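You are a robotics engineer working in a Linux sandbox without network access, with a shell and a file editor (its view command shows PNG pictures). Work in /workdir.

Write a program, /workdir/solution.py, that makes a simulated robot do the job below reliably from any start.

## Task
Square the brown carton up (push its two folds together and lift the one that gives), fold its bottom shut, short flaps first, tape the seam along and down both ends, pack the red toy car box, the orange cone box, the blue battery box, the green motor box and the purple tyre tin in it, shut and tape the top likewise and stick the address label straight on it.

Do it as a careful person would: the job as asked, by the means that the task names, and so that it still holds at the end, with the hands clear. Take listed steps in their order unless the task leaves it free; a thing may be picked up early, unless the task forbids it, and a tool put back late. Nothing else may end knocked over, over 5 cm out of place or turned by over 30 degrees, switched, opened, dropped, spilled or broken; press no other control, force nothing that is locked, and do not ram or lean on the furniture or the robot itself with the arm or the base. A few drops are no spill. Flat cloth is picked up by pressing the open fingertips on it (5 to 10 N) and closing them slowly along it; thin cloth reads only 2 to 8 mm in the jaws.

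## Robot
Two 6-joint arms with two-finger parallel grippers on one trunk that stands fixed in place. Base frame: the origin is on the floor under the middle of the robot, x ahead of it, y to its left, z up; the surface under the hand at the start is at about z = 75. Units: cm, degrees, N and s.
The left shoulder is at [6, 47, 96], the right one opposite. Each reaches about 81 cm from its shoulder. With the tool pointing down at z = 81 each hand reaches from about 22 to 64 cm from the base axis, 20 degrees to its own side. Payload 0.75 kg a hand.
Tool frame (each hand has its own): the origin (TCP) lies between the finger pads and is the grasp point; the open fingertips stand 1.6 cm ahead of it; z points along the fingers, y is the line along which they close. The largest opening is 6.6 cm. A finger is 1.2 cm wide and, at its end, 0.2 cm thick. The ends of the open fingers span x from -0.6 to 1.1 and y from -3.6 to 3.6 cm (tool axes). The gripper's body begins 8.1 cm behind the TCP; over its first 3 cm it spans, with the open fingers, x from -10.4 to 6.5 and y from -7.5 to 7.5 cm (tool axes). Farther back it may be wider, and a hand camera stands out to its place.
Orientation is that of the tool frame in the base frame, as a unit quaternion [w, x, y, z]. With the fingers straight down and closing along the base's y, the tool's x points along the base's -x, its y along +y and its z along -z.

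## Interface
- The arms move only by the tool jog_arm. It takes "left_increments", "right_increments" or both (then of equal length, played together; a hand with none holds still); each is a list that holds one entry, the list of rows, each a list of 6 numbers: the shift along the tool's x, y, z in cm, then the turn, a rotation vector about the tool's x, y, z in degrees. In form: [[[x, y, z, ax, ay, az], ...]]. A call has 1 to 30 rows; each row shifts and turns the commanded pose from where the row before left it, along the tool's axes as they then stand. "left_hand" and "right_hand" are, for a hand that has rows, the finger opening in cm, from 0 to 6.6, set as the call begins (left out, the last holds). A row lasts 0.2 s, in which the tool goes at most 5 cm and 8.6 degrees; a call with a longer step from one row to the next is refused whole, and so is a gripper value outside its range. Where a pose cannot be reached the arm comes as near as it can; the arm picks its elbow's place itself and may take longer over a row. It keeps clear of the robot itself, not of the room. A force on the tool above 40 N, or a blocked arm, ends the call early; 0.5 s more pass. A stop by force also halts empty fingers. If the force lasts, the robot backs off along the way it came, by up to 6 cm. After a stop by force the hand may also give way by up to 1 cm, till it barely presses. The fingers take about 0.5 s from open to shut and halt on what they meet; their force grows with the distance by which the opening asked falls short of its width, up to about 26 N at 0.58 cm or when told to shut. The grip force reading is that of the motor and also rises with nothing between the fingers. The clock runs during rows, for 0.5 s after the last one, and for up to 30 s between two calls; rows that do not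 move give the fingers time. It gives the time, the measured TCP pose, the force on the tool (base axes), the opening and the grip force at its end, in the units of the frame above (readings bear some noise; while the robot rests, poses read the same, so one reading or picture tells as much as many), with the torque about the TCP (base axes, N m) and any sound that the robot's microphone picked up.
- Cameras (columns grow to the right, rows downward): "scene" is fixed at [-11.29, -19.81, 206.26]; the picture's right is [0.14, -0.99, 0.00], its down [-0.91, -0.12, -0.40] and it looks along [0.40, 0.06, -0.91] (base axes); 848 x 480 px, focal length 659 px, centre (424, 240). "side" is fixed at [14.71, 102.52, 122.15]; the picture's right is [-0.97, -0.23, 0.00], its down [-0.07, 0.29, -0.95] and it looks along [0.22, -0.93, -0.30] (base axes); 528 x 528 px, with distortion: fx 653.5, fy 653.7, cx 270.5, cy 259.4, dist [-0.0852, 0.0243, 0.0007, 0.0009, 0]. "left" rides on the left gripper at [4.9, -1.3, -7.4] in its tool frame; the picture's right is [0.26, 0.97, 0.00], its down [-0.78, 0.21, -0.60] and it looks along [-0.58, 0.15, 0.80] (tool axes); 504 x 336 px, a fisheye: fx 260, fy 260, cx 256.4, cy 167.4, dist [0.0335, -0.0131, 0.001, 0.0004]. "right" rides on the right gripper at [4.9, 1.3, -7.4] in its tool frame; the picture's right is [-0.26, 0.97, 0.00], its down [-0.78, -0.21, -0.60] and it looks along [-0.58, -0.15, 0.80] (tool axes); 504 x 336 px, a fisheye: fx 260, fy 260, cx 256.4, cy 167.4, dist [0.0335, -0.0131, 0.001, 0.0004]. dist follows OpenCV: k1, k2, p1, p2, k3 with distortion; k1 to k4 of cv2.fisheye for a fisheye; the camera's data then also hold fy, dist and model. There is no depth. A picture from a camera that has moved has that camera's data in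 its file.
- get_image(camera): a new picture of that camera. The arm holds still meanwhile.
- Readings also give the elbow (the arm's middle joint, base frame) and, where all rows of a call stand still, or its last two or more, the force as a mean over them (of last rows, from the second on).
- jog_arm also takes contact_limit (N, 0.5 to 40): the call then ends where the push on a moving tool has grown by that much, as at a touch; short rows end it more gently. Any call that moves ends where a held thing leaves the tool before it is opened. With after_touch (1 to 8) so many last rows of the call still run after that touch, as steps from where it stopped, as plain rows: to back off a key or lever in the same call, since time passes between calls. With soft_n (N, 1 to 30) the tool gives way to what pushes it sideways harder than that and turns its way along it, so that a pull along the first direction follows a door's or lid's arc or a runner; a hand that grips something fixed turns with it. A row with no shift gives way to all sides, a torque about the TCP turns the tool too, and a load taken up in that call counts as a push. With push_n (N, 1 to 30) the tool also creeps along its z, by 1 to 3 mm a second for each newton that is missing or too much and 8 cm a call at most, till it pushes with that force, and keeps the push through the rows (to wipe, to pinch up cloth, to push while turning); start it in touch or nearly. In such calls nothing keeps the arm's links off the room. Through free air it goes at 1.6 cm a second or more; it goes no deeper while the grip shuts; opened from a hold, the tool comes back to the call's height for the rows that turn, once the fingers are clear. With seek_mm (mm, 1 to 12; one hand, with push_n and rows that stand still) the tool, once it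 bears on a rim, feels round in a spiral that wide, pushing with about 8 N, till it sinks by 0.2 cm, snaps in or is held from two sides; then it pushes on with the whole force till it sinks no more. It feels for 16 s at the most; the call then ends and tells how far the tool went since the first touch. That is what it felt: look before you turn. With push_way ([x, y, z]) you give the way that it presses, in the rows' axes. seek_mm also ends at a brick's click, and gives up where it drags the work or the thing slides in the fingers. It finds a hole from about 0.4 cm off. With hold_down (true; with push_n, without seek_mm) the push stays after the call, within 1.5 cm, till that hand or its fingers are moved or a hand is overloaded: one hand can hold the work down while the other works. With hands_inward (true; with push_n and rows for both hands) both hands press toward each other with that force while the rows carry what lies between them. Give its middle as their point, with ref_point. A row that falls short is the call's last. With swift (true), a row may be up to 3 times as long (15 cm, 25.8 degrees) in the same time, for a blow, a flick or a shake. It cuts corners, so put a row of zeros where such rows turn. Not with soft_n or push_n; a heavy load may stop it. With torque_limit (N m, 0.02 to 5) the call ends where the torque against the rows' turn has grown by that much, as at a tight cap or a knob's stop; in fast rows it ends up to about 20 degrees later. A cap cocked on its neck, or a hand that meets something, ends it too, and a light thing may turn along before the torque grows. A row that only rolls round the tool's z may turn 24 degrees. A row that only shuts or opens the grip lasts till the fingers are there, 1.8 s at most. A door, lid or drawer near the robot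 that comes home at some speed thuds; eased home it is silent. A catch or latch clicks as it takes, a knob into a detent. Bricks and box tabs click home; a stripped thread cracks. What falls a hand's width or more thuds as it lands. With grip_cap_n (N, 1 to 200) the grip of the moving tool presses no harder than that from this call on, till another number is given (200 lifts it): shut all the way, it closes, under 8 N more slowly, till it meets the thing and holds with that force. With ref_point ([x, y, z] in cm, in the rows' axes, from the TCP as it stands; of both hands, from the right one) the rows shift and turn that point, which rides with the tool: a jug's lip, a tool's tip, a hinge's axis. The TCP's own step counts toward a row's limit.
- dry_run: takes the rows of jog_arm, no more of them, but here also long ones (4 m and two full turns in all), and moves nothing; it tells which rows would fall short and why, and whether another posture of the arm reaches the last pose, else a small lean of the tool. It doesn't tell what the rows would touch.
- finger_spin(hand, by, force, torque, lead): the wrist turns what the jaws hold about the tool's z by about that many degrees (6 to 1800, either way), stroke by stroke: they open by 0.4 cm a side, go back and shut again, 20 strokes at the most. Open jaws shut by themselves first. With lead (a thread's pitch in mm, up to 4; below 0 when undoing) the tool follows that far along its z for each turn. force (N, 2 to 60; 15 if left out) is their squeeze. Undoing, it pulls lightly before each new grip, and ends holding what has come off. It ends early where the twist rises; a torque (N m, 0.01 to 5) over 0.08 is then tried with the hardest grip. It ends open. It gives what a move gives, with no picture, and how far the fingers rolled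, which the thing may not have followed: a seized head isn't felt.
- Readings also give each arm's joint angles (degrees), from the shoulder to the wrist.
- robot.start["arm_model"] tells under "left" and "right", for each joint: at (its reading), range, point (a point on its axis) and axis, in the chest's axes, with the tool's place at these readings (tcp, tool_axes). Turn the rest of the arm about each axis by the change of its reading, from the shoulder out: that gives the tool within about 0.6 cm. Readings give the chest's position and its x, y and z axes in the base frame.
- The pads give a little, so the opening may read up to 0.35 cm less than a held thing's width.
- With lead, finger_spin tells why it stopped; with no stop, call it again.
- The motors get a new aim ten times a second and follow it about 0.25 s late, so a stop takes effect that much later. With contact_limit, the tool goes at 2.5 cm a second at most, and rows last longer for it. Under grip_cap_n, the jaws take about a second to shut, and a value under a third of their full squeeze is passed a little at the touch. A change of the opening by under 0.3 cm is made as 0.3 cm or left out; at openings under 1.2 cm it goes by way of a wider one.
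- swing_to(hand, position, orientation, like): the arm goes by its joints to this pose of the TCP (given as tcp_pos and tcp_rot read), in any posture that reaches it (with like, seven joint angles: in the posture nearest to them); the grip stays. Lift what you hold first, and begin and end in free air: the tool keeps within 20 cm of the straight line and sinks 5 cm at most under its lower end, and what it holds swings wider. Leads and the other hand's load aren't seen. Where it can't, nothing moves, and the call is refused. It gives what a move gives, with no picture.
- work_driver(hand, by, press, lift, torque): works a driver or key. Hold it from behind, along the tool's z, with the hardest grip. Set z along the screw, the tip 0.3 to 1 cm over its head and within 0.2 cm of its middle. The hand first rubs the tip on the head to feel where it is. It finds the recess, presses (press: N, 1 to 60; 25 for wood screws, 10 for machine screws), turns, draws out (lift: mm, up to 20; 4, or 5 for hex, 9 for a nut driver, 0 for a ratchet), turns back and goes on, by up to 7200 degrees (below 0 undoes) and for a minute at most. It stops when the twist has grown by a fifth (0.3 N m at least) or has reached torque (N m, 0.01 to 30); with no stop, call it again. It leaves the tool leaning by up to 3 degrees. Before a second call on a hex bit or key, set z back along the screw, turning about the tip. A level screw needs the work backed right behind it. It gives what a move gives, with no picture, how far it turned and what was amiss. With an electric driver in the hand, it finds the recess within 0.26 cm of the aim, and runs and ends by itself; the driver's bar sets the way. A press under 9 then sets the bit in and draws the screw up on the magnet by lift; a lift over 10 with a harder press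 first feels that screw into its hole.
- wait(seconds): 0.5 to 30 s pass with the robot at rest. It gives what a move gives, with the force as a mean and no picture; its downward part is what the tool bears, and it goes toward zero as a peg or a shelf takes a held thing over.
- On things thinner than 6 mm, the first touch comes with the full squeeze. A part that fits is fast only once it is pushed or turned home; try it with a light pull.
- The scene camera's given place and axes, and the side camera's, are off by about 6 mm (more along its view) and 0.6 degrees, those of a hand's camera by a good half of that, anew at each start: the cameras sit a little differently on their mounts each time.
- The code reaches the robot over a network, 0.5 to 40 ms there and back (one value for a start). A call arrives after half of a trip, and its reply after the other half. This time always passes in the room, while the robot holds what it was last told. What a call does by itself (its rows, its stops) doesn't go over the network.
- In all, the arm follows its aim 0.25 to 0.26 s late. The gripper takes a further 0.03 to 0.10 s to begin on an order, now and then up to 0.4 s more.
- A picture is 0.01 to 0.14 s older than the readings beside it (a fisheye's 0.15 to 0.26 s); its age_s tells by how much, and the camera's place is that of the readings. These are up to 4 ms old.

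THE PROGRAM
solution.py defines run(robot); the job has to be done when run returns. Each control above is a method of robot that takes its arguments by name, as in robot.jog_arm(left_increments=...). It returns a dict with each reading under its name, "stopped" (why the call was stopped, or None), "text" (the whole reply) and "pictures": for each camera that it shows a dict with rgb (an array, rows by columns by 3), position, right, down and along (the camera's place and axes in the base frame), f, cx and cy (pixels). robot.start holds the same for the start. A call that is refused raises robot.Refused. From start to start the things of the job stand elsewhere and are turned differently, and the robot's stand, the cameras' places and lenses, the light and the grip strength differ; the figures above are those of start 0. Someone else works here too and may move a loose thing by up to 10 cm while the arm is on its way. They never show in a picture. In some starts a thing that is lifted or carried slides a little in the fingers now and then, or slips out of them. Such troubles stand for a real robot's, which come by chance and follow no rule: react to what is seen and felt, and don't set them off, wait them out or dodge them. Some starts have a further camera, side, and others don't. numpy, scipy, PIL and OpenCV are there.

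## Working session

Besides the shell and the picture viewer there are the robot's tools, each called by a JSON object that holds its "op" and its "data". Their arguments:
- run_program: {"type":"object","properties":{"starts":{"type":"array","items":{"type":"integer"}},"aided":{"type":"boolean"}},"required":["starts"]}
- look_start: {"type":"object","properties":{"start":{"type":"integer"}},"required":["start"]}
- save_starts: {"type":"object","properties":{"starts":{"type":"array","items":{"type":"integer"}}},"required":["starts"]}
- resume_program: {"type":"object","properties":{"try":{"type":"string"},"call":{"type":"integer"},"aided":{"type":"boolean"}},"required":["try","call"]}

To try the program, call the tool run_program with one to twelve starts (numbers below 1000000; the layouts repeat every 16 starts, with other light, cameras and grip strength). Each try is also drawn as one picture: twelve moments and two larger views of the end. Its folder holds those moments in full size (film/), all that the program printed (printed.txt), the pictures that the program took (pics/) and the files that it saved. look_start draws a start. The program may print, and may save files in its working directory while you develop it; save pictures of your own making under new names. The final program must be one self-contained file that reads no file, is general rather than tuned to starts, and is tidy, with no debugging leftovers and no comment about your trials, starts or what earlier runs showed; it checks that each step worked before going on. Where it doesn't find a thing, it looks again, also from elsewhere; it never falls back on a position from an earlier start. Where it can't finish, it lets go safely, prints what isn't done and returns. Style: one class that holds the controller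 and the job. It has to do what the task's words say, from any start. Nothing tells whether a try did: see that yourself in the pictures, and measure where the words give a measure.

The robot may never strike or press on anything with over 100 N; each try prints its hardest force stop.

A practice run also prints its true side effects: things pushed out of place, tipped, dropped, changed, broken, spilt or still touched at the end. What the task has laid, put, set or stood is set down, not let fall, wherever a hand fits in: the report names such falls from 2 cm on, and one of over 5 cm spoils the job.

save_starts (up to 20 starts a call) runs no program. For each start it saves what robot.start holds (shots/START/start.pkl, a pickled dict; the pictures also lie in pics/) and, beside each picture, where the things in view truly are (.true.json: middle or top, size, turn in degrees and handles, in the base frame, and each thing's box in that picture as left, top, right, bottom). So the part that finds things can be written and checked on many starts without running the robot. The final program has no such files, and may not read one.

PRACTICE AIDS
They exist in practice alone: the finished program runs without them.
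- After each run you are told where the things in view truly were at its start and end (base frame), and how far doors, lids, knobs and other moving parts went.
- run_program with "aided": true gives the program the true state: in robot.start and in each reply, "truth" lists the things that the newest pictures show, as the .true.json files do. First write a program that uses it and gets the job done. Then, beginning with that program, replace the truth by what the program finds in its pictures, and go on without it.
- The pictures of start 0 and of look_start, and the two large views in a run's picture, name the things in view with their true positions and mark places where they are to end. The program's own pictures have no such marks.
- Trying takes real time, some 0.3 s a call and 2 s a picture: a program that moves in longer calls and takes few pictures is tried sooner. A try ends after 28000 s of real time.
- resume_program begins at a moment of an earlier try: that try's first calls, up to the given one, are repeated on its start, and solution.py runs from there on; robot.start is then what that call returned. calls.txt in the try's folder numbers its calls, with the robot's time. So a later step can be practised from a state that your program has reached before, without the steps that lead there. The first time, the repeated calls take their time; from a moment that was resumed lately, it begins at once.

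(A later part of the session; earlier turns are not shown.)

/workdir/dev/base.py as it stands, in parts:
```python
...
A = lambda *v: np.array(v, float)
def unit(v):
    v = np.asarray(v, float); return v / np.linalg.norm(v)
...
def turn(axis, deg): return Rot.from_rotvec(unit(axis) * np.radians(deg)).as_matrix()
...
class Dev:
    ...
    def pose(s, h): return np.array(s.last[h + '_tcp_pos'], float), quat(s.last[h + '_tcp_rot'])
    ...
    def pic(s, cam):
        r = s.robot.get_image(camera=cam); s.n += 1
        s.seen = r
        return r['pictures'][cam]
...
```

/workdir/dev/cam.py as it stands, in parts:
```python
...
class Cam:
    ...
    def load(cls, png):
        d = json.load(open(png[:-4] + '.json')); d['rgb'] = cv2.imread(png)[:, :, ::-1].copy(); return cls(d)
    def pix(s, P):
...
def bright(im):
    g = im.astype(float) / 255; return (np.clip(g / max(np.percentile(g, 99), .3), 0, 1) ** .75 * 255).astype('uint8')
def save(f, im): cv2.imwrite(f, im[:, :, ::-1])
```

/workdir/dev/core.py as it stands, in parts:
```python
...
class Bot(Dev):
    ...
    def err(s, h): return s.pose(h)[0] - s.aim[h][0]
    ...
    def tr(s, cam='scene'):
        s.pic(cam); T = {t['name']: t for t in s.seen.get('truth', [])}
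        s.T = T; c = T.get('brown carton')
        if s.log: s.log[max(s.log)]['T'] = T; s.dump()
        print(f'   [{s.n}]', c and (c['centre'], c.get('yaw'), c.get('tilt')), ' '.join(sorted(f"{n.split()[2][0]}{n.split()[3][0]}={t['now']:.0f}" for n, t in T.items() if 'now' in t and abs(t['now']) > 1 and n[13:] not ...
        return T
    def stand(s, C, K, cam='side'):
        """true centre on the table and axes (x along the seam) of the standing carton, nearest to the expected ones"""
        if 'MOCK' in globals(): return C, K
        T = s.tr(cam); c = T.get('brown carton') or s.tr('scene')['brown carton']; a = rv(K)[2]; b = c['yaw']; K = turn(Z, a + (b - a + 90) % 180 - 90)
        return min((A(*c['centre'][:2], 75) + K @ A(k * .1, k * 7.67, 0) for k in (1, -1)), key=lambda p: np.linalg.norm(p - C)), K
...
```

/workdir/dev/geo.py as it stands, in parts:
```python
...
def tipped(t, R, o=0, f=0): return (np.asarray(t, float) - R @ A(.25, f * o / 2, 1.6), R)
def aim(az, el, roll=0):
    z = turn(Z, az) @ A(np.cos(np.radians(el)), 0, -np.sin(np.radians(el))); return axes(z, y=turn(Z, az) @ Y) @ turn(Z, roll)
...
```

View /workdir/v/a.png

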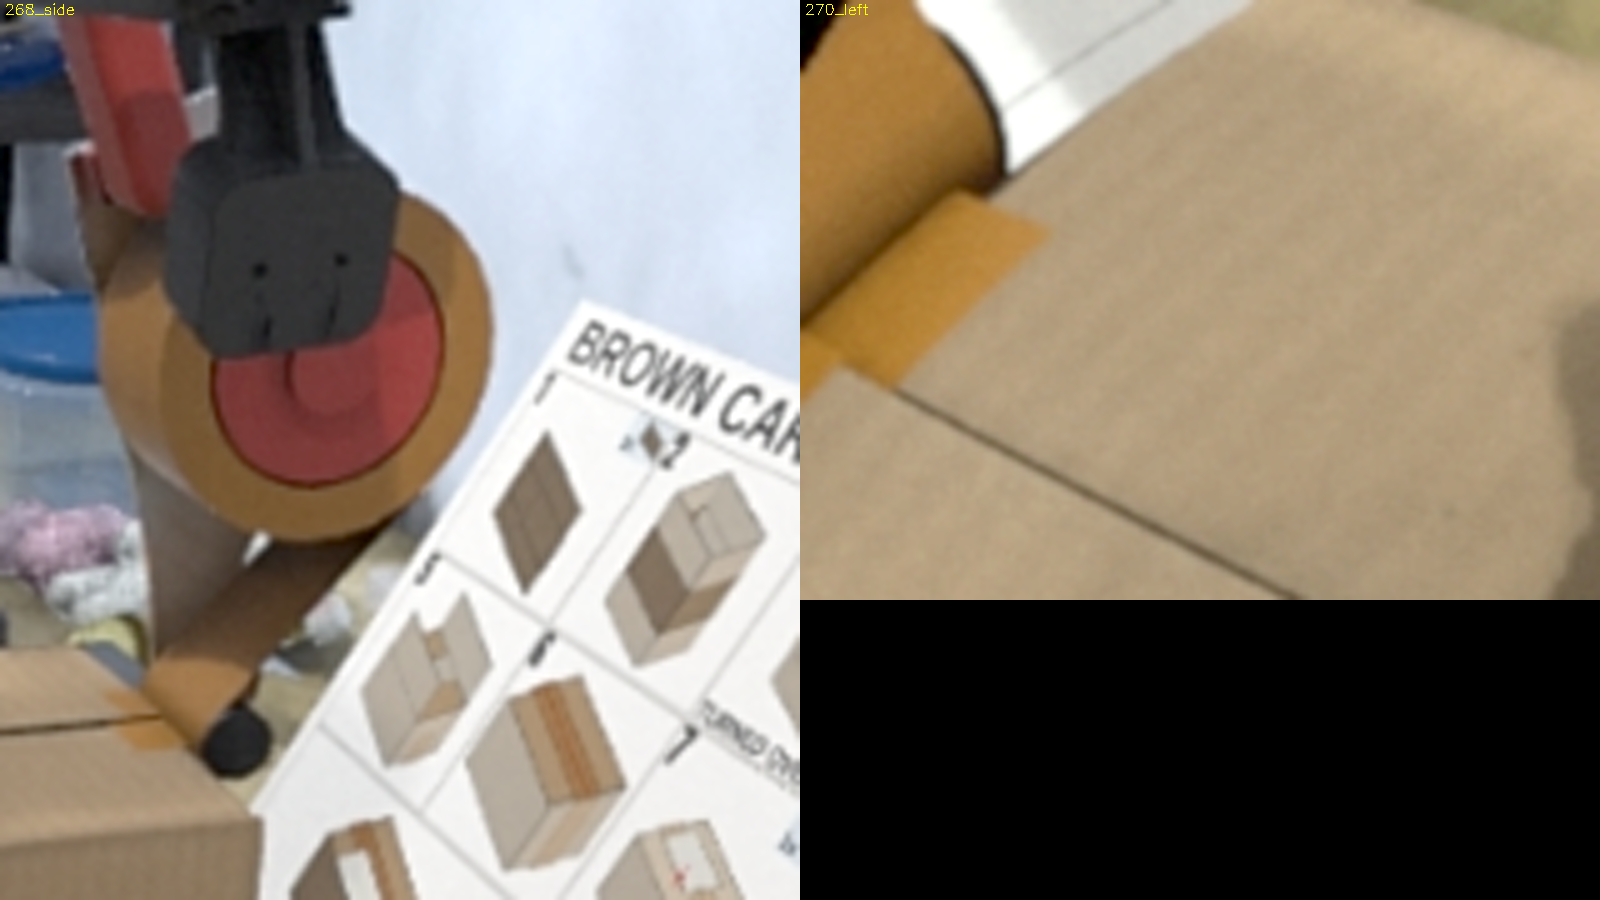

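```bash
cd /workdir
cat >> dev/flaplib.py <<'E'
def gripped(d, cam='side'):
    """roller's middle and gun axes (h, b, a) in the tool frame, from the truth"""
    p, R = d.pose('right')
    if 'MOCK' in globals(): g = np.radians(80); h = A(-np.sin(g), 0, np.cos(g)); return 25.5 * h - 2.3 * Y, np.column_stack([h, Y, np.cross(h, Y)])
    t = d.tr(cam)['red tape gun']; c = A(*t['handles'][0]); w = A(*t['centre']) - c; a = unit(np.cross(w, R[:, 1])); h = turn(a, -11.3) @ unit(w); b = np.cross(a, h)
    P = c + 22.9 * h - 2.3 * b; print('      roller', P.round(1), 'h', h, 'torque', d.last['right_torque'], 'o', d.last['right_opening'])
    return R.T @ (P - p), R.T @ np.column_stack([h, b, a])
E
cat > dev/e34.py <<'E'
FROM='051'; CALL=210
def run(robot):
    d = Bot(robot); C, K = d.stand(A(40.6, -13.9, 75), turn(Z, 6)); zh = 17.35
    P = lambda v, z, u=-3, el=27: tipped(C + K @ A(u, v, zh + .45 + z), K @ aim(-80, el, 180))
    off, G = gripped(d); print(off)
    def Q(u, z, psi=0, v=0):
        W = K @ turn(Y, -psi); R = np.column_stack([-W[:, 2], W[:, 0], -W[:, 1]]) @ G.T
        return (C + K @ A(u, v, zh + .75 + z) - R @ off, R)
    def go(*w): d.go(right=list(w), step=.6, ang=3, touch='r'); gripped(d)
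    go(Q(14, -6), Q(8.5, -6)); go(Q(8.5, -.5)); go(Q(10.5, .4), Q(10, 1.6)); d.pic('left'); go(Q(9.5, -.3), Q(6, -.3)); d.pic('scene')
    d.go(left=[P(-2.4, 3), P(5, 3, -1, 35)], step=1); d.tr('side'); d.go(left=P(5, -2, -1, 35), step=.6, touch='l', quiet=False)
    go(Q(-3, -.3, 15)); d.pic('scene'); go(Q(-11, -.3, 35)); d.pic('scene')
    go(Q(-13, .3, 42), Q(-13, -1.5, 45)); go(Q(-9.5, -2, 45)); go(Q(-9.5, -6, 45)); d.pic('scene'); d.pic('left')
    for psi in (35, 25, 15): go(Q(-9.5, -6, psi)); print(d.last.get('sound'), d.last['text'][-200:])
    go(Q(-17, -5, 25)); d.pic('scene'); d.go(left=P(7, 6, -1, 35)); d.tr('side'); d.tr('scene')
E
dev/b core turnlib flaplib e34; grep "^210 " runs/051*/calls.txt; dev/mock 264.6 | grep -v None| tail -4
```

```text
210 262.4 s get_image
[-25.11  -2.3    4.43]
mock ok
```

{"op": "resume_program", "data": {"try": "051_start11", "call": 210, "aided": true}}

```text
start 11: the program ran to its end; ended at 310 s after 41 calls; force stops 0; side effects: parcel gun is still touched; picture: runs/052_start11/film.png
truly, at the start (base frame, cm): brown carton middle [41.1, -3.0, 75.2], turned -92.0 degrees; red toy car box middle [27.7, 29.3, 77.2], turned -90.0 degrees; brown carton inside top [36.6, -2.9, 82.8], turned -92.0 degrees; orange cone box middle [35.1, 29.7, 77.0], turned -90.0 degrees; blue battery box middle [42.0, 26.5, 77.2], turned -90.0 degrees; green motor box middle [36.1, 18.5, 76.9], turned -90.0 degrees; purple tyre tin middle [28.1, 18.1, 77.2], turned -90.0 degrees; address label middle [53.8, 17.8, 82.5], turned -86.0 degrees; grey order tray middle [34.5, 24.5, 75.6], turned -90.0 degrees; brown carton left bottom flap middle [32.7, 0.8, 75.8], turned to 0.0 degrees (shut 90.0, open 0.0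); brown carton front bottom flap middle [32.2, -2.7, 75.2], turned to 0.0 degrees (shut 90.0, open 0.0); brown carton left wall middle [41.2, 0.5, 75.8], turned to 2.0 degrees (shut 90.0, open 0.0); label feeder middle [56.4, 18.0, 78.7], turned -86.0 degrees; remote control middle [56.2, 44.0, 76.3], turned -86.0 degrees; brown carton back bottom flap middle [31.8, -17.7, 76.1], turned to 0.0 degrees (shut 90.0, open 0.0); brown carton left top flap middle [49.7, 0.2, 75.8], turned to 0.0 degrees (shut 90.0, open 0.0)
truly, at the end (base frame, cm): brown carton middle [38.8, 2.8, 87.6], turned 166.0 degrees; red toy car box middle [27.7, 29.3, 77.2], turned -90.0 degrees; brown carton inside top [37.0, -4.7, 92.1], turned 166.0 degrees; blue battery box middle [42.0, 26.6, 77.2], turned -90.0 degrees; green motor box middle [36.1, 18.6, 76.9], turned -90.0 degrees; purple tyre tin middle [28.2, 18.1, 77.2], turned -90.0 degrees; address label middle [53.8, 17.8, 82.5], turned -86.0 degrees; brown carton front bottom flap middle [38.1, -0.1, 95.1], turned to 51.6 degrees (shut 90.0, open 0.0); brown carton back bottom flap middle [35.3, -9.0, 95.0], turned to 53.0 degrees (shut 90.0, open 0.0); brown carton left bottom flap middle [43.9, -6.2, 92.4], turned to 88.7 degrees (shut 90.0, open 0.0); brown carton right bottom flap middle [29.5, -3.0, 92.4], turned to 88.8 degrees (shut 90.0, open 0.0); brown carton left wall middle [47.6, -7.2, 87.6], turned to 87.4 degrees (shut 90.0, open 0.0); brown carton back wall middle [34.6, -12.0, 87.6], turned to 92.6 degrees (shut 90.0, open 0.0); red tape gun middle [21.4, -16.7, 100.5], turned -2.0 degrees; brown carton right wall middle [25.8, -1.9, 87.6], turned to 87.4 degrees (shut 90.0, open 0.0); brown carton left top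 flap middle [47.6, -7.2, 79.2], turned to -0.0 degrees (shut 90.0, open 0.0)
truly, parts that move: brown carton left bottom flap turns from 90 (shut) to 0 (open) degrees: 0 at the start, 0 to 90 on the way, 88.7 at the end; brown carton front bottom flap turns from 90 (shut) to 0 (open) degrees: 0 at the start, 0 to 88.6 on the way, 51.6 at the end; brown carton left wall turns from 90 (shut) to 0 (open) degrees: 2 at the start, 2 to 87.4 on the way, 87.4 at the end; brown carton back bottom flap turns from 90 (shut) to 0 (open) degrees: 0 at the start, 0 to 90.3 on the way, 53 at the end; brown carton left top flap turns from 90 (shut) to 0 (open) degrees: 0 at the start, 0 to 0 on the way, -0 at the end; brown carton right bottom flap turns from 90 (shut) to 0 (open) degrees: 89.5 at the start, 88.8 to 90 on the way, 88.8 at the end; brown carton back wall turns from 90 (shut) to 0 (open) degrees: 92.6 at the start, 92.6 to 92.6 on the way, 92.6 at the end; brown carton right wall turns from 90 (shut) to 0 (open) degrees: 87.4 at the start, 87.4 to 87.4 on the way, 87.4 at the end
 90) bb=90 fb=89 lb=90 rb=90 rw=87 
      roller [ 53.3 -12.9  92.3] h [ 0.24  0.01 -0.97] torque [0.06, -0.82, 0.08] o 2.4
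   [224] ([38.7, 2.4, 87.6], 167.0, 90) bb=67 fb=64 lb=89 rb=89 rw=87 
#225 l p=[39.2 -7.3 94.3] e=[ 0.5 -0.2  2.8] r=[-2 -1  0] F=[-2  0 16] o=0.0 j=[ 53  32  85  67  18 102] 
   [227] ([38.8, 2.8, 87.6], 166.0, 90) bb=90 fb=86 lb=90 rb=90 rw=87 
      roller [ 43.8 -17.1  94.3] h [ 0.49 -0.09 -0.87] torque [-0.03, -0.37, 0.13] o 2.43
   [230] ([38.8, 2.8, 87.6], 166.0, 90) bb=90 fb=86 lb=90 rb=90 rw=87 
      roller [ 28.1 -17.1  90.9] h [ 0.5  -0.02 -0.86] torque [0.07, 0.4, 0.08] o 2.25
   [233] ([38.9, 2.8, 87.6], 166.0, 90) bb=90 fb=86 lb=90 rb=90 rw=87 
      roller [ 26.1 -17.6  89.2] h [ 0.64 -0.01 -0.76] torque [0.01, 0.46, 0.17] o 2.25
   [235] ([38.9, 2.8, 87.6], 166.0, 90) bb=90 fb=86 lb=90 rb=90 rw=87 
      roller [ 29.4 -17.   88.3] h [ 0.64 -0.   -0.77] torque [-0.04, 0.49, -0.18] o 2.25
   [237] ([38.9, 2.8, 87.6], 166.0, 90) bb=90 fb=86 lb=90 rb=90 rw=87 
      roller [ 29.2 -16.8  84.3] h [ 0.64  0.01 -0.77] torque [-0.16, 0.45, -0.14] o 2.25
   [241] ([38.9, 2.9, 87.6], 166.0, 90) bb=90 fb=86 lb=90 rb=90 rw=87 
      roller [ 29.2 -17.   84.7] h [ 0.5  -0.02 -0.86] torque [0.01, 0.37, -0.07] o 2.25
None lbow: [-1.39, -52.2, 125.19]
right joints allow a turn about the tool's z of: [150.0, -200.0]
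chest position: [-0.02, 0.0, 95.99]
chest axes: [[1.0, 0.0, 0.0003], [0.0, 1.0, 0.0], [-0.0003, 0.0, 1.0]]
   [243] ([38.9, 2.9, 87.6], 166.0, 90) bb=90 fb=86 lb=90 rb=90 rw=87 
      roller [ 29.  -17.1  85.2] h [ 0.35 -0.04 -0.94] torque [-0.01, 0.28, -0.17] o 2.25
None elbow: [0.7, -50.01, 126.01]
right joints allow a turn about the tool's z of: [130.0, -210.0]
chest position: [-0.02, 0.0, 95.99]
chest axes: [[1.0, 0.0, 0.0003], [0.0, 1.0, 0.0], [-0.0003, 0.0, 1.0]]
   [245] ([38.9, 2.9, 87.6], 166.0, 90) bb=90 fb=86 lb=90 rb=90 rw=87 
      roller [ 29.1 -16.9  85.4] h [ 0.19 -0.05 -0.98] torque [0.01, 0.15, -0.16] o 2.25
None lbow: [4.29, -47.77, 126.51]
right joints allow a turn about the tool's z of: [120.0, -220.0]
chest position: [-0.02, 0.0, 95.99]
chest axes: [[1.0, 0.0, 0.0002], [0.0, 1.0, 0.0], [-0.0002, 0.0, 1.0]]
   [247] ([38.9, 2.9, 87.6], 166.0, 90) bb=90 fb=86 lb=90 rb=90 rw=87 
      roller [ 22.7 -17.1  86.4] h [ 0.38 -0.01 -0.93] torque [0.1, 0.35, 0.09] o 2.22
   [250] ([38.8, 2.8, 87.6], 166.0, 90) bb=53 fb=52 lb=89 rb=89 rw=87 
   [251] ([38.8, 2.8, 87.6], 166.0, 90) bb=53 fb=52 lb=89 rb=89 rw=87
```

```bash
cd /workdir; head -18 runs/052*/printed.txt | cut -c1-130; dev/m -r 052 3 440 side/2,3,4,5,6/130,50,480,350 scene/0/380,100,680,357
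```

```text
   [211] ([39.9, -5.8, 87.6], -174.0, 90) bb=90 fb=88 lb=90 rb=90 rw=87 
   [212] ([39.9, -5.8, 87.6], -174.0, 90) bb=90 fb=88 lb=90 rb=90 rw=87 
      roller [ 54.7 -12.4  88.4] h [ 0.01  0.   -1.  ] torque [0.05, 0.15, 0.13] o 2.16
[-24.69  -2.51   4.23]
   [214] ([39.9, -5.8, 87.6], -174.0, 90) bb=90 fb=88 lb=90 rb=90 rw=87 
      roller [ 53.5 -13.1  86.5] h [ 0.16 -0.01 -0.99] torque [0.05, -0.71, 0.06] o 2.28
   [216] ([39.9, -5.8, 87.6], -174.0, 90) bb=90 fb=88 lb=90 rb=90 rw=87 
      roller [ 53.5 -12.9  91.9] h [ 0.15  0.   -0.99] torque [0.12, -0.64, -0.23] o 2.28
   [218] ([39.9, -5.8, 87.6], -174.0, 90) bb=90 fb=88 lb=90 rb=90 rw=87 
      roller [ 52.7 -12.4  94.5] h [ 0.07  0.01 -1.  ] torque [-0.04, -0.27, -0.13] o 2.22
   [221] ([39.9, -5.8, 87.6], -174.0, 90) bb=90 fb=89 lb=90 rb=90 rw=87 
      roller [ 53.3 -12.9  92.3] h [ 0.24  0.01 -0.97] torque [0.06, -0.82, 0.08] o 2.4
   [224] ([38.7, 2.4, 87.6], 167.0, 90) bb=67 fb=64 lb=89 rb=89 rw=87 
#225 l p=[39.2 -7.3 94.3] e=[ 0.5 -0.2  2.8] r=[-2 -1  0] F=[-2  0 16] o=0.0 j=[ 53  32  85  67  18 102] 
   [227] ([38.8, 2.8, 87.6], 166.0, 90) bb=90 fb=86 lb=90 rb=90 rw=87 
      roller [ 43.8 -17.1  94.3] h [ 0.49 -0.09 -0.87] torque [-0.03, -0.37, 0.13] o 2.43
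   [230] ([38.8, 2.8, 87.6], 166.0, 90) bb=90 fb=86 lb=90 rb=90 rw=87 
      roller [ 28.1 -17.1  90.9] h [ 0.5  -0.02 -0.86] torque [0.07, 0.4, 0.08] o 2.25
/workdir/runs/052_start11 6 (754, 1320, 3)
```

View /workdir/v/a.png

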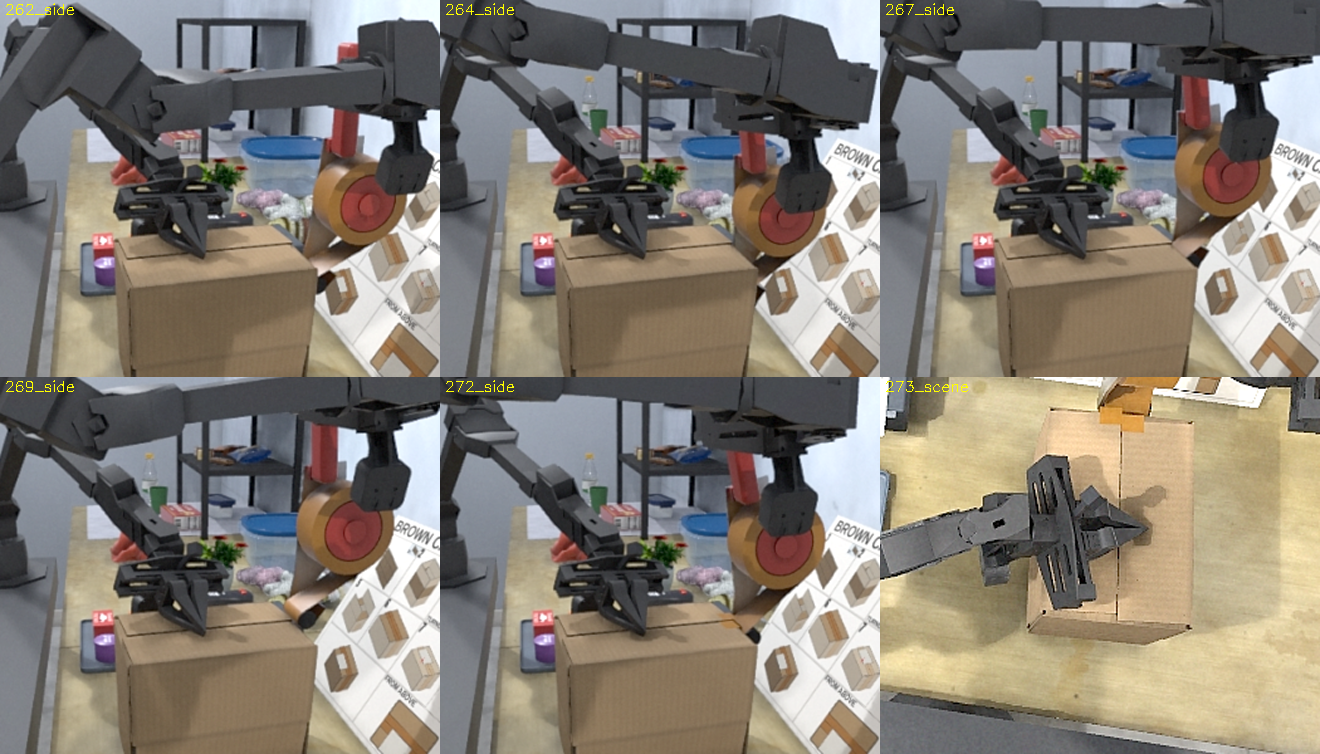

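```bash
cd /workdir; python3 - <<'E'
s=open('dev/flaplib.py').read()
s=s.replace("def gripped(d, cam='side'):","def gripped(d, cam='side', C=None, K=None):")
s=s.replace("print('      roller', P.round(1), 'h', h, 'torque', d.last['right_torque'], 'o', d.last['right_opening'])","print('      roller', (P if C is None else (P - C) @ K - A(0, 0, 18.1)).round(1), 'lean', round(np.degrees(np.arcsin(h[0]))), round(np.degrees(np.arcsin(h[1]))), 'ty', d.last['right_torque'][1], 'ez', d.err('right')[2].round(1), d.last.get('sound') or '')")
open('dev/flaplib.py','w').write(s)
E
cat > dev/e35.py <<'E'
FROM='052'; CALL=218
def run(robot):
    d = Bot(robot); C, K = d.stand(A(40.6, -13.9, 75), turn(Z, 6)); zh = 17.35
    P = lambda v, z, u=-3, el=27: tipped(C + K @ A(u, v, zh + .45 + z), K @ aim(-80, el, 180))
    off = A(-24.69, -2.51, 4.23); R0 = d.aim['right'][1]
    def Q(u, z, psi=0, v=0):
        R = turn(K[:, 1], -psi) @ R0
        return (C + K @ A(u, v, zh + .75 + z) - R @ off, R)
    def go(*w): d.go(right=list(w), step=.6, ang=3, touch='r'); gripped(d, 'side', C, K)
    go(Q(10, 3)); go(Q(7, 3)); d.pic('scene'); go(Q(7, 0)); go(Q(3, 0)); d.pic('scene')
    d.go(left=[P(-2.4, 1), P(-2.4, 3)], step=1); d.tr('side'); d.go(left=P(5, 3, -1, 35), step=1); d.go(left=P(5, -2, -1, 35), step=.6, touch='l', quiet=False)
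    go(Q(-4, 0, 15)); d.pic('scene'); go(Q(-11, 0, 30)); d.pic('scene'); go(Q(-14, 0, 35)); d.pic('scene')
E
dev/b core turnlib flaplib e35; grep "^218 " runs/052*/calls.txt; dev/mock 271.3 | grep -v None| tail -4
```

```text
218 270.0 s get_image
mock ok
```

{"op": "resume_program", "data": {"try": "052_start11", "call": 218, "aided": true}}

```text
start 11: the program ran to its end; ended at 295 s after 24 calls; force stops 0; side effects: parcel front bottom is still touched; parcel gun is still touched; picture: runs/053_start11/film.png
truly, at the start (base frame, cm): brown carton middle [41.1, -3.0, 75.2], turned -92.0 degrees; red toy car box middle [27.7, 29.3, 77.2], turned -90.0 degrees; brown carton inside top [36.6, -2.9, 82.8], turned -92.0 degrees; orange cone box middle [35.1, 29.7, 77.0], turned -90.0 degrees; blue battery box middle [42.0, 26.5, 77.2], turned -90.0 degrees; green motor box middle [36.1, 18.5, 76.9], turned -90.0 degrees; purple tyre tin middle [28.1, 18.1, 77.2], turned -90.0 degrees; address label middle [53.8, 17.8, 82.5], turned -86.0 degrees; grey order tray middle [34.5, 24.5, 75.6], turned -90.0 degrees; brown carton left bottom flap middle [32.7, 0.8, 75.8], turned to 0.0 degrees (shut 90.0, open 0.0); brown carton front bottom flap middle [32.2, -2.7, 75.2], turned to 0.0 degrees (shut 90.0, open 0.0); brown carton left wall middle [41.2, 0.5, 75.8], turned to 2.0 degrees (shut 90.0, open 0.0); label feeder middle [56.4, 18.0, 78.7], turned -86.0 degrees; remote control middle [56.2, 44.0, 76.3], turned -86.0 degrees; brown carton back bottom flap middle [31.8, -17.7, 76.1], turned to 0.0 degrees (shut 90.0, open 0.0); brown carton left top flap middle [49.7, 0.2, 75.8], turned to 0.0 degrees (shut 90.0, open 0.0)
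truly, at the end (base frame, cm): brown carton middle [39.8, -5.4, 87.6], turned -174.0 degrees; red toy car box middle [27.7, 29.3, 77.2], turned -90.0 degrees; brown carton inside top [40.6, -13.1, 92.1], turned -174.0 degrees; orange cone box middle [35.1, 29.8, 77.0], turned -90.0 degrees; blue battery box middle [42.0, 26.6, 77.2], turned -90.0 degrees; green motor box middle [36.1, 18.6, 76.9], turned -90.0 degrees; purple tyre tin middle [28.2, 18.1, 77.2], turned -90.0 degrees; address label middle [53.8, 17.8, 82.5], turned -86.0 degrees; brown carton front bottom flap middle [40.2, -9.2, 92.7], turned to 90.3 degrees (shut 90.0, open 0.0); brown carton left bottom flap middle [47.6, -12.2, 92.3], turned to 90.0 degrees (shut 90.0, open 0.0); brown carton right bottom flap middle [32.9, -14.0, 92.3], turned to 90.0 degrees (shut 90.0, open 0.0); brown carton back bottom flap middle [40.3, -17.0, 92.7], turned to 90.3 degrees (shut 90.0, open 0.0); red tape gun middle [22.0, -16.3, 106.4], turned 4.0 degrees; brown carton left wall middle [51.4, -12.0, 87.6], turned to 87.4 degrees (shut 90.0, open 0.0); brown carton right wall middle [29.1, -14.2, 87.6], turned to 87.4 degrees (shut 90.0, open 0.0); brown carton front top flap middle [39.9, -5.8, 78.8], turned to 4.9 degrees (shut 90.0, open 0.0)
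truly, parts that move: brown carton left bottom flap turns from 90 (shut) to 0 (open) degrees: 0 at the start, 0 to 90 on the way, 90 at the end; brown carton front bottom flap turns from 90 (shut) to 0 (open) degrees: 0 at the start, 0 to 90.3 on the way, 90.3 at the end; brown carton left wall turns from 90 (shut) to 0 (open) degrees: 2 at the start, 2 to 87.4 on the way, 87.4 at the end; brown carton back bottom flap turns from 90 (shut) to 0 (open) degrees: 0 at the start, 0 to 90.3 on the way, 90.3 at the end; brown carton left top flap turns from 90 (shut) to 0 (open) degrees: 0 at the start, 0 to 0 on the way, 0 at the end; brown carton right bottom flap turns from 90 (shut) to 0 (open) degrees: 89.7 at the start, 89.7 to 90 on the way, 90 at the end; brown carton back wall turns from 90 (shut) to 0 (open) degrees: 92.6 at the start, 92.6 to 92.6 on the way, 92.6 at the end; brown carton right wall turns from 90 (shut) to 0 (open) degrees: 87.4 at the start, 87.4 to 87.4 on the way, 87.4 at the end
   [219] ([39.9, -5.8, 87.6], -174.0, 90) bb=90 fb=88 lb=90 rb=90 rw=87 
   [221] ([39.9, -5.8, 87.6], -174.0, 90) bb=90 fb=88 lb=90 rb=90 rw=87 
      roller [10.3 -0.2  2.9] lean 0 0 ty 0.11 ez -0.1 
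   [223] ([39.9, -5.8, 87.6], -174.0, 90) bb=90 fb=88 lb=90 rb=90 rw=87 
      roller [ 7.6 -0.2  2.6] lean 0 0 ty 0.09 ez -0.3 
   [226] ([39.9, -5.7, 87.6], -174.0, 90) bb=90 fb=90 lb=90 rb=90 rw=87 
      roller [7.3 0.  1.6] lean 1 1 ty 0.13 ez 1.8 
   [228] ([39.9, -5.7, 87.6], -174.0, 90) bb=90 fb=90 lb=90 rb=90 rw=87 
      roller [ 3.7 -0.1  1.6] lean 2 1 ty 0.02 ez 1.9 
   [231] ([39.9, -5.7, 87.6], -174.0, 90) bb=90 fb=90 lb=90 rb=90 rw=87 
#233 l p=[38.9 -7.4 94.3] e=[ 0.2 -0.2  2.8] r=[-2 -1  1] F=[ 0  1 13] o=0.0 j=[ 54  31  86  66  18 103] 
   [235] ([39.8, -5.6, 87.6], -174.0, 90) bb=90 fb=90 ft=4 lb=90 rb=90 rw=87 
      roller [-2.7 -0.4  1.7] lean 19 2 ty -0.47 ez 1.7 
   [238] ([39.8, -5.6, 87.6], -174.0, 90) bb=90 fb=90 ft=4 lb=90 rb=90 rw=87 
      roller [-9.1 -1.   1.8] lean 36 3 ty -0.53 ez 0.8 
   [241] ([39.8, -5.4, 87.6], -174.0, 90) bb=90 fb=90 ft=5 lb=90 rb=90 rw=87 
      roller [-14.7  -1.2  -0.3] lean 34 2 ty 0.46 ez 0.1
```

```bash
cd /workdir; dev/m -r 053 3 440 scene/a/400,120,660,340 side/-1/80,50,430,346
```

```text
/workdir/runs/053_start11 6 (744, 1320, 3)
```

View /workdir/v/a.png

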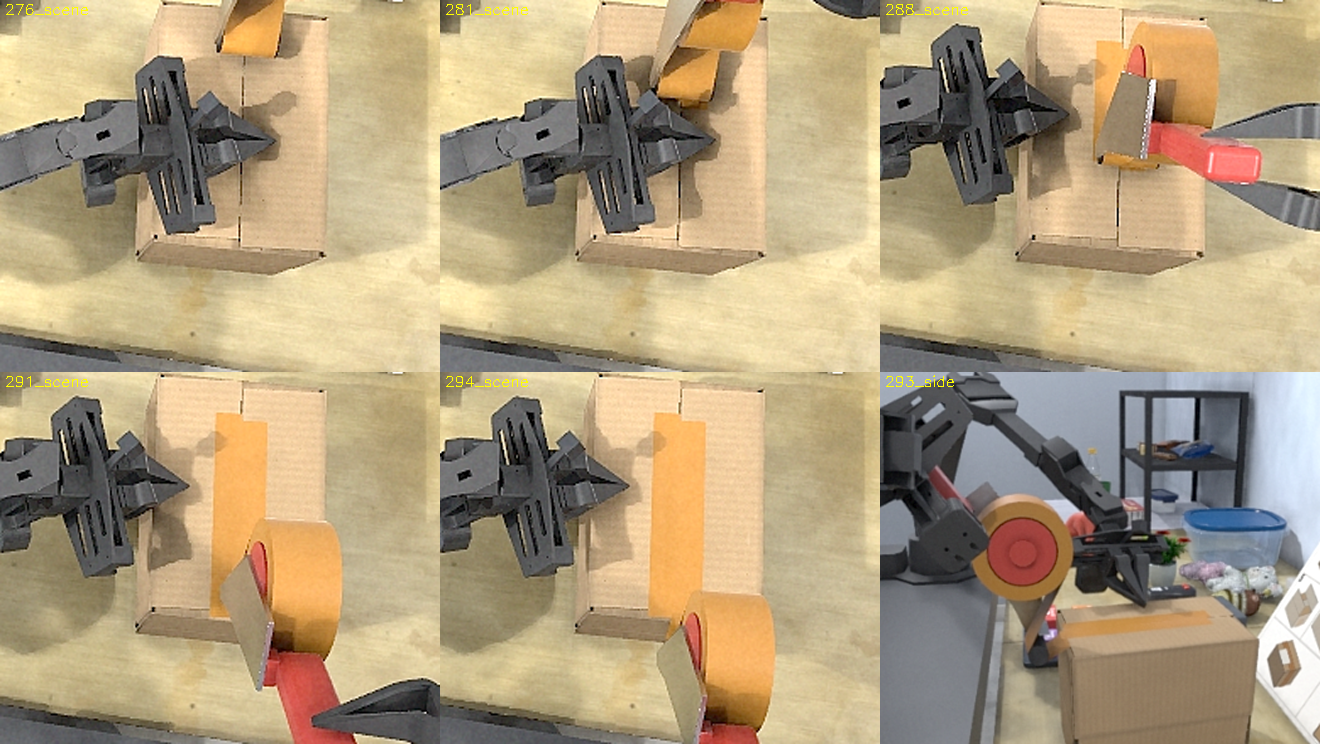

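```bash
cd /workdir; cat > dev/e36.py <<'E'
FROM='052'; CALL=216
def run(robot):
    d = Bot(robot); C, K = d.stand(A(40.6, -13.9, 75), turn(Z, 6)); zh = 17.35
    P = lambda v, z, u=-3, el=27: tipped(C + K @ A(u, v, zh + .45 + z), K @ aim(-80, el, 180))
    off = A(-24.69, -2.51, 4.23); R0 = d.aim['right'][1]
    def Q(u, z, psi=0, v=0):
        R = turn(K[:, 1], -psi) @ R0
        return (C + K @ A(u, v, zh + .75 + z) - R @ off, R)
    def go(*w): d.go(right=list(w), step=.6, ang=3, touch='r'); gripped(d, 'side', C, K)
    for z in np.arange(0, 4, .4):
        d.go(right=Q(8.5, z), touch='r'); t = d.last['right_torque'][1]; print(round(z, 1), t, d.err('right'))
        if t > -.25: break
    go(Q(8.5, z)); d.pic('scene'); go(Q(8, z - 1), Q(4, z - 1)); z -= 1
    d.go(left=[P(-2.4, 1), P(-2.4, 3)], step=1); d.go(left=P(5, 3, -1, 35), step=1); d.go(left=P(5, -2, -1, 35), step=.6, touch='l')
    go(Q(-4, z, 15), Q(-11, z, 33, .5), Q(-14, z, 42, .8)); go(Q(-12, -.5, 45, .8), Q(-9.5, -.5, 45, .8)); go(Q(-9.5, -7, 45, .8))
    go(Q(-16, -6, 45)); d.go(right=Q(-14, 3, 30, -20)); d.pic('scene'); d.go(left=P(7, 6, -1, 35)); d.tr('side'); d.tr('scene')
    d.go(left=(C + A(19, 13, 27), aim(-125, 40, 180))); d.pic('left')
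E
dev/b core turnlib flaplib e36; grep "^216 " runs/052*/calls.txt; dev/mock 268.2 | grep -v None| tail -4
```

```text
216 268.0 s get_image
0.0 0 [-0.02 -0.02 -0.08]
   LIMIT right -4 [-38. -36. 131.  78. 130.  48.]
```

```bash
cd /workdir; sed -i 's/d.go(right=Q(-14, 3, 30, -20))/d.go(right=[Q(-16, 6, 35), Q(0, 8, 0, -20)])/' dev/e36.py; dev/b core turnlib flaplib e36; dev/mock 268.2 | grep -v None| tail -4
```

```text
0.0 0 [-0.02 -0.02 -0.08]
   LIMIT left -99 [ 37.  52.  31.  47.  72. 112.]
```

```bash
cd /workdir; sed -i 's/(C + A(19, 13, 27), aim(-125, 40, 180))/(C + A(13, 19, 24), aim(-90, 30, 180))/' dev/e36.py; dev/b core turnlib flaplib e36; dev/mock 268.2 | grep -v None| tail -4
```

```text
0.0 0 [-0.02 -0.02 -0.08]
mock ok
```

{"op": "resume_program", "data": {"try": "052_start11", "call": 216, "aided": true}}

```text
start 11: the program ran to its end; ended at 312 s after 33 calls; force stops 0; side effects: parcel gun is still touched; picture: runs/054_start11/film.png
truly, at the start (base frame, cm): brown carton middle [41.1, -3.0, 75.2], turned -92.0 degrees; red toy car box middle [27.7, 29.3, 77.2], turned -90.0 degrees; brown carton inside top [36.6, -2.9, 82.8], turned -92.0 degrees; orange cone box middle [35.1, 29.7, 77.0], turned -90.0 degrees; blue battery box middle [42.0, 26.5, 77.2], turned -90.0 degrees; green motor box middle [36.1, 18.5, 76.9], turned -90.0 degrees; purple tyre tin middle [28.1, 18.1, 77.2], turned -90.0 degrees; address label middle [53.8, 17.8, 82.5], turned -86.0 degrees; grey order tray middle [34.5, 24.5, 75.6], turned -90.0 degrees; brown carton left bottom flap middle [32.7, 0.8, 75.8], turned to 0.0 degrees (shut 90.0, open 0.0); brown carton front bottom flap middle [32.2, -2.7, 75.2], turned to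 0.0 degrees (shut 90.0, open 0.0); brown carton left wall middle [41.2, 0.5, 75.8], turned to 2.0 degrees (shut 90.0, open 0.0); label feeder middle [56.4, 18.0, 78.7], turned -86.0 degrees; remote control middle [56.2, 44.0, 76.3], turned -86.0 degrees; brown carton back bottom flap middle [31.8, -17.7, 76.1], turned to 0.0 degrees (shut 90.0, open 0.0); brown carton left top flap middle [49.7, 0.2, 75.8], turned to 0.0 degrees (shut 90.0, open 0.0)
truly, at the end (base frame, cm): brown carton middle [40.4, -5.5, 87.6], turned -173.0 degrees; red toy car box middle [27.7, 29.3, 77.2], turned -90.0 degrees; brown carton inside top [41.4, -13.1, 92.1], turned -173.0 degrees; orange cone box middle [35.1, 29.8, 77.0], turned -90.0 degrees; blue battery box middle [42.0, 26.6, 77.2], turned -90.0 degrees; green motor box middle [36.1, 18.6, 76.9], turned -90.0 degrees; purple tyre tin middle [28.2, 18.1, 77.2], turned -90.0 degrees; address label middle [53.8, 17.8, 82.5], turned -86.0 degrees; red tape gun middle [46.8, -33.6, 114.4], turned -136.0 degrees; brown carton left bottom flap middle [48.4, -12.1, 92.3], turned to 89.7 degrees (shut 90.0, open 0.0); brown carton front bottom flap middle [40.9, -9.3, 92.7], turned to 90.0 degrees (shut 90.0, open 0.0); brown carton left wall middle [52.2, -11.8, 87.6], turned to 87.4 degrees (shut 90.0, open 0.0); label feeder middle [56.4, 18.0, 78.7], turned -86.0 degrees; brown carton left top flap middle [52.2, -11.8, 79.2], turned to -0.0 degrees (shut 90.0, open 0.0); brown carton back bottom flap middle [41.2, -17.0, 92.8], turned to 89.4 degrees (shut 90.0, open 0.0); brown carton front top flap middle [40.5, -5.6, 78.8], turned to 1.6 degrees (shut 90.0, open 0.0)
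truly, parts that move: brown carton left bottom flap turns from 90 (shut) to 0 (open) degrees: 0 at the start, 0 to 90 on the way, 89.7 at the end; brown carton front bottom flap turns from 90 (shut) to 0 (open) degrees: 0 at the start, 0 to 90.1 on the way, 90 at the end; brown carton left wall turns from 90 (shut) to 0 (open) degrees: 2 at the start, 2 to 87.4 on the way, 87.4 at the end; brown carton back bottom flap turns from 90 (shut) to 0 (open) degrees: 0 at the start, 0 to 90.3 on the way, 89.4 at the end; brown carton left top flap turns from 90 (shut) to 0 (open) degrees: 0 at the start, 0 to 0 on the way, -0 at the end; brown carton right bottom flap turns from 90 (shut) to 0 (open) degrees: 89.7 at the start, 89.7 to 90 on the way, 89.7 at the end; brown carton back wall turns from 90 (shut) to 0 (open) degrees: 92.6 at the start, 92.6 to 92.6 on the way, 92.6 at the end; brown carton right wall turns from 90 (shut) to 0 (open) degrees: 87.4 at the start, 87.4 to 87.4 on the way, 87.4 at the end
   [217] ([39.9, -5.8, 87.6], -174.0, 90) bb=90 fb=88 lb=90 rb=90 rw=87 
0.0 -0.65 [ 0.67 -0.38 -0.76]
0.4 -0.69 [ 0.67 -0.38 -0.83]
0.8 -0.72 [ 0.59 -0.35 -0.68]
1.2 -0.62 [ 0.58 -0.28 -0.56]
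1.6 -0.49 [ 0.57 -0.29 -0.64]
2.0 -0.32 [ 0.52 -0.24 -0.42]
2.4 0.13 [ 0.31 -0.09 -0.46]
   [226] ([39.9, -5.8, 87.6], -174.0, 90) bb=90 fb=89 lb=90 rb=90 rw=87 
      roller [ 8.7 -0.2  2. ] lean 0 -1 ty 0.1 ez -0.3 
   [229] ([39.9, -5.8, 87.6], -174.0, 90) bb=90 fb=90 lb=90 rb=90 rw=87 
      roller [ 4.5 -0.2  1.6] lean 1 0 ty 0.08 ez 0.4 
   [236] ([39.8, -5.3, 87.6], -174.0, 90) bb=90 fb=90 ft=3 lb=90 rb=90 rw=87 
      roller [-14.6  -0.    1.1] lean 41 3 ty 0.48 ez 0.0 
   [238] ([39.8, -5.3, 87.6], -174.0, 90) bb=90 fb=90 ft=3 lb=90 rb=90 rw=87 
      roller [-13.   -0.1  -2.4] lean 38 3 ty 0.84 ez 0.3 
   [240] ([40.4, -5.5, 87.6], -173.0, 90) bb=90 fb=90 ft=2 lb=90 rb=90 rw=87 
      roller [-13.5  -0.7  -9.1] lean 38 2 ty 0.7 ez 0.4 
   [242] ([40.4, -5.5, 87.6], -173.0, 90) bb=90 fb=90 ft=2 lb=90 rb=90 rw=87 
      roller [-19.   -2.   -8.3] lean 40 1 ty 0.47 ez -0.1 
   [246] ([40.4, -5.5, 87.6], -173.0, 90) bb=89 fb=90 lb=90 rb=90 rw=87 
   [247] ([40.4, -5.5, 87.6], -173.0, 90) bb=89 fb=90 lb=90 rb=90 rw=87
```

```bash
cd /workdir; dev/m -r 054 3 440 scene/0,-1/400,120,660,340 left/-1 side/-4,-3,-1/80,100,430,396
```

```text
/workdir/runs/054_start11 6 (744, 1320, 3)
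```

View /workdir/v/a.png

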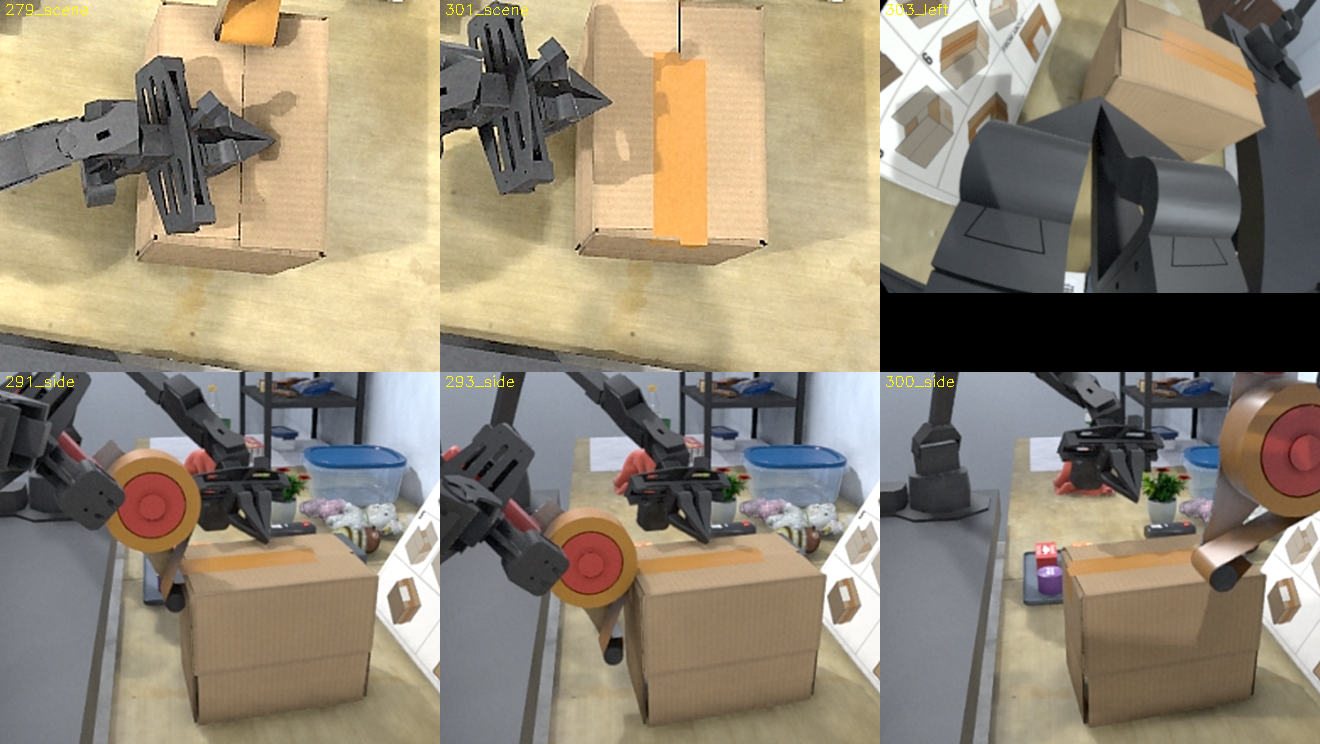

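```bash
cd /workdir; cat dev/cam.py | head -60; cat runs/050*/pics/*_right.json | head -c 900; ls runs/050*/pics | grep right
```

```text
import json, numpy as np, cv2
class Cam:
    def __init__(s, d):
        s.p = np.array(d['position'], float); s.R = np.column_stack([d['right'], d['down'], d['along']]).astype(float)
        s.f = np.array([d['f'], d.get('fy', d['f'])], float); s.c = np.array([d['cx'], d['cy']], float)
        s.k = np.array(d['dist'], float) if 'dist' in d else None; s.model = d.get('model'); s.rgb = d.get('rgb')
    @classmethod
    def load(cls, png):
        d = json.load(open(png[:-4] + '.json')); d['rgb'] = cv2.imread(png)[:, :, ::-1].copy(); return cls(d)
    def pix(s, P):
        q = (np.asarray(P, float) - s.p) @ s.R
        if s.model == 'fisheye':
            r = np.hypot(q[..., 0], q[..., 1]) + 1e-9; t = np.arctan2(r, q[..., 2]); k = s.k
            u = q[..., :2] * (t * (1 + k[0]*t**2 + k[1]*t**4 + k[2]*t**6 + k[3]*t**8) / r)[..., None]
        else:
            u = q[..., :2] / q[..., 2:]
            if s.k is not None:
                k = s.k; x, y = u[..., 0], u[..., 1]; r2 = x*x + y*y; g = 1 + k[0]*r2 + k[1]*r2**2 + k[4]*r2**3
                u = np.stack([x*g + 2*k[2]*x*y + k[3]*(r2 + 2*x*x), y*g + k[2]*(r2 + 2*y*y) + 2*k[3]*x*y], -1)
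        return u * s.f + s.c
    def ray(s, uv):
        u = (np.asarray(uv, float) - s.c) / s.f
        if s.model == 'fisheye':
            r = np.linalg.norm(u, axis=-1) + 1e-9; t = r.copy(); k = s.k
            for _ in range(8): t = r / (1 + k[0]*t**2 + k[1]*t**4 + k[2]*t**6 + k[3]*t**8)
            q = np.concatenate([u * (np.sin(t) / r)[..., None], np.cos(t)[..., None]], -1)
        else:
            if s.k is not None:
                sh = u.shape; u = cv2.undistortPoints(u.reshape(-1, 1, 2), np.eye(3), s.k).reshape(sh)
            q = np.concatenate([u, np.ones(u.shape[:-1] + (1,))], -1); q /= np.linalg.norm(q, axis=-1, keepdims=True)
        return q @ s.R.T
    def at(s, uv, z):
        d = s.ray(uv); return s.p + d * ((z - s.p[2]) / d[..., 2])[..., None]
    def ortho(s, z, x0, x1, y0, y1, k):
        xs = np.arange(x1, x0, -1 / k); ys = np.arange(y1, y0, -1 / k)
        P = np.stack([*np.meshgrid(xs, ys, indexing='ij'), np.full((len(xs), len(ys)), z)], -1)
        u = s.pix(P).astype('float32')
        return cv2.remap(s.rgb, u[..., 0], u[..., 1], cv2.INTER_CUBIC)
def grid(im, x0, x1, y0, y1, k, step=5):
    im = im.copy()
    for x in np.arange(np.ceil(x0 / step) * step, x1, step):
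        r = int((x1 - x) * k); im[r:r+1, ::4] = (0, 255, 255); cv2.putText(im, f'{x:g}', (2, r), 0, .4, (255, 255, 0))
    for y in np.arange(np.ceil(y0 / step) * step, y1, step):
        c = int((y1 - y) * k); im[::4, c:c+1] = (0, 255, 255); cv2.putText(im, f'{y:g}', (c, 12), 0, .4, (255, 255, 0))
    return im
def bright(im):
    g = im.astype(float) / 255; return (np.clip(g / max(np.percentile(g, 99), .3), 0, 1) ** .75 * 255).astype('uint8')
def save(f, im): cv2.imwrite(f, im[:, :, ::-1])
{"position": [26.87, -42.4, 90.8], "right": [0.1127, 0.9936, -0.0046], "down": [0.7979, -0.0878, 0.5964], "along": [0.5922, -0.071, -0.8026], "f": 260.0, "cx": 256.4, "cy": 167.4, "fy": 260.0, "dist": [0.0335, -0.0131, 0.001, 0.0004], "model": "fisheye", "age_s": 0.164}{"position": [50.25, -41.81, 121.01], "right": [0.9691, -0.0069, -0.2465], "down": [-0.1398, -0.8386, -0.5264], "along": [-0.2032, 0.5447, -0.8137], "f": 260.0, "cx": 256.4, "cy": 167.4, "fy": 260.0, "dist": [0.0335, -0.0131, 0.001, 0.0004], "model": "fisheye", "age_s": 0.188}227_right.json
227_right.png
237_right.json
237_right.png
```

```bash
cd /workdir; ls runs/053*/pics | grep side.png | tr '\n' ' '; python3 - <<'E'
exec(open('dev/cam.py').read())
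import glob
out=[]
for run,i,v in (('053',2,-2.5),('053',2,2.6),('054',-4,-2.5)):
    f=sorted(glob.glob(f'runs/{run}*/pics/*_side.png'))[i]; c=Cam.load(f)
    C=np.array([40.6,-13.4,93.1]); a=np.radians(6); U=np.array([np.cos(a),np.sin(a),0]); V=np.array([-U[1],U[0],0]); k=20
    u0=0 if run=='053' else -28
    us=np.arange(u0,u0+22,1/k); zs=np.arange(28,-6,-1/k)
    P=C+us[None,:,None]*U+zs[:,None,None]*np.array([0,0,1])+v*V
    px=c.pix(P).astype('float32'); im=bright(cv2.remap(c.rgb,px[...,0],px[...,1],cv2.INTER_CUBIC))
    for u in range(u0,u0+22,2): im[::6,(u-u0)*k]=(0,255,255); cv2.putText(im,str(u),((u-u0)*k,12),0,.4,(255,255,0))
    for z in range(-4,28,2): im[(28-z)*k,::6]=(0,255,255); cv2.putText(im,str(z),(2,(28-z)*k),0,.4,(255,255,0))
    out.append(im)
save('v/a.png',np.hstack(out))
E
```

```text
270_side.png 271_side.png 273_side.png 275_side.png 278_side.png 280_side.png 283_side.png 287_side.png 290_side.png 293_side.png 
```

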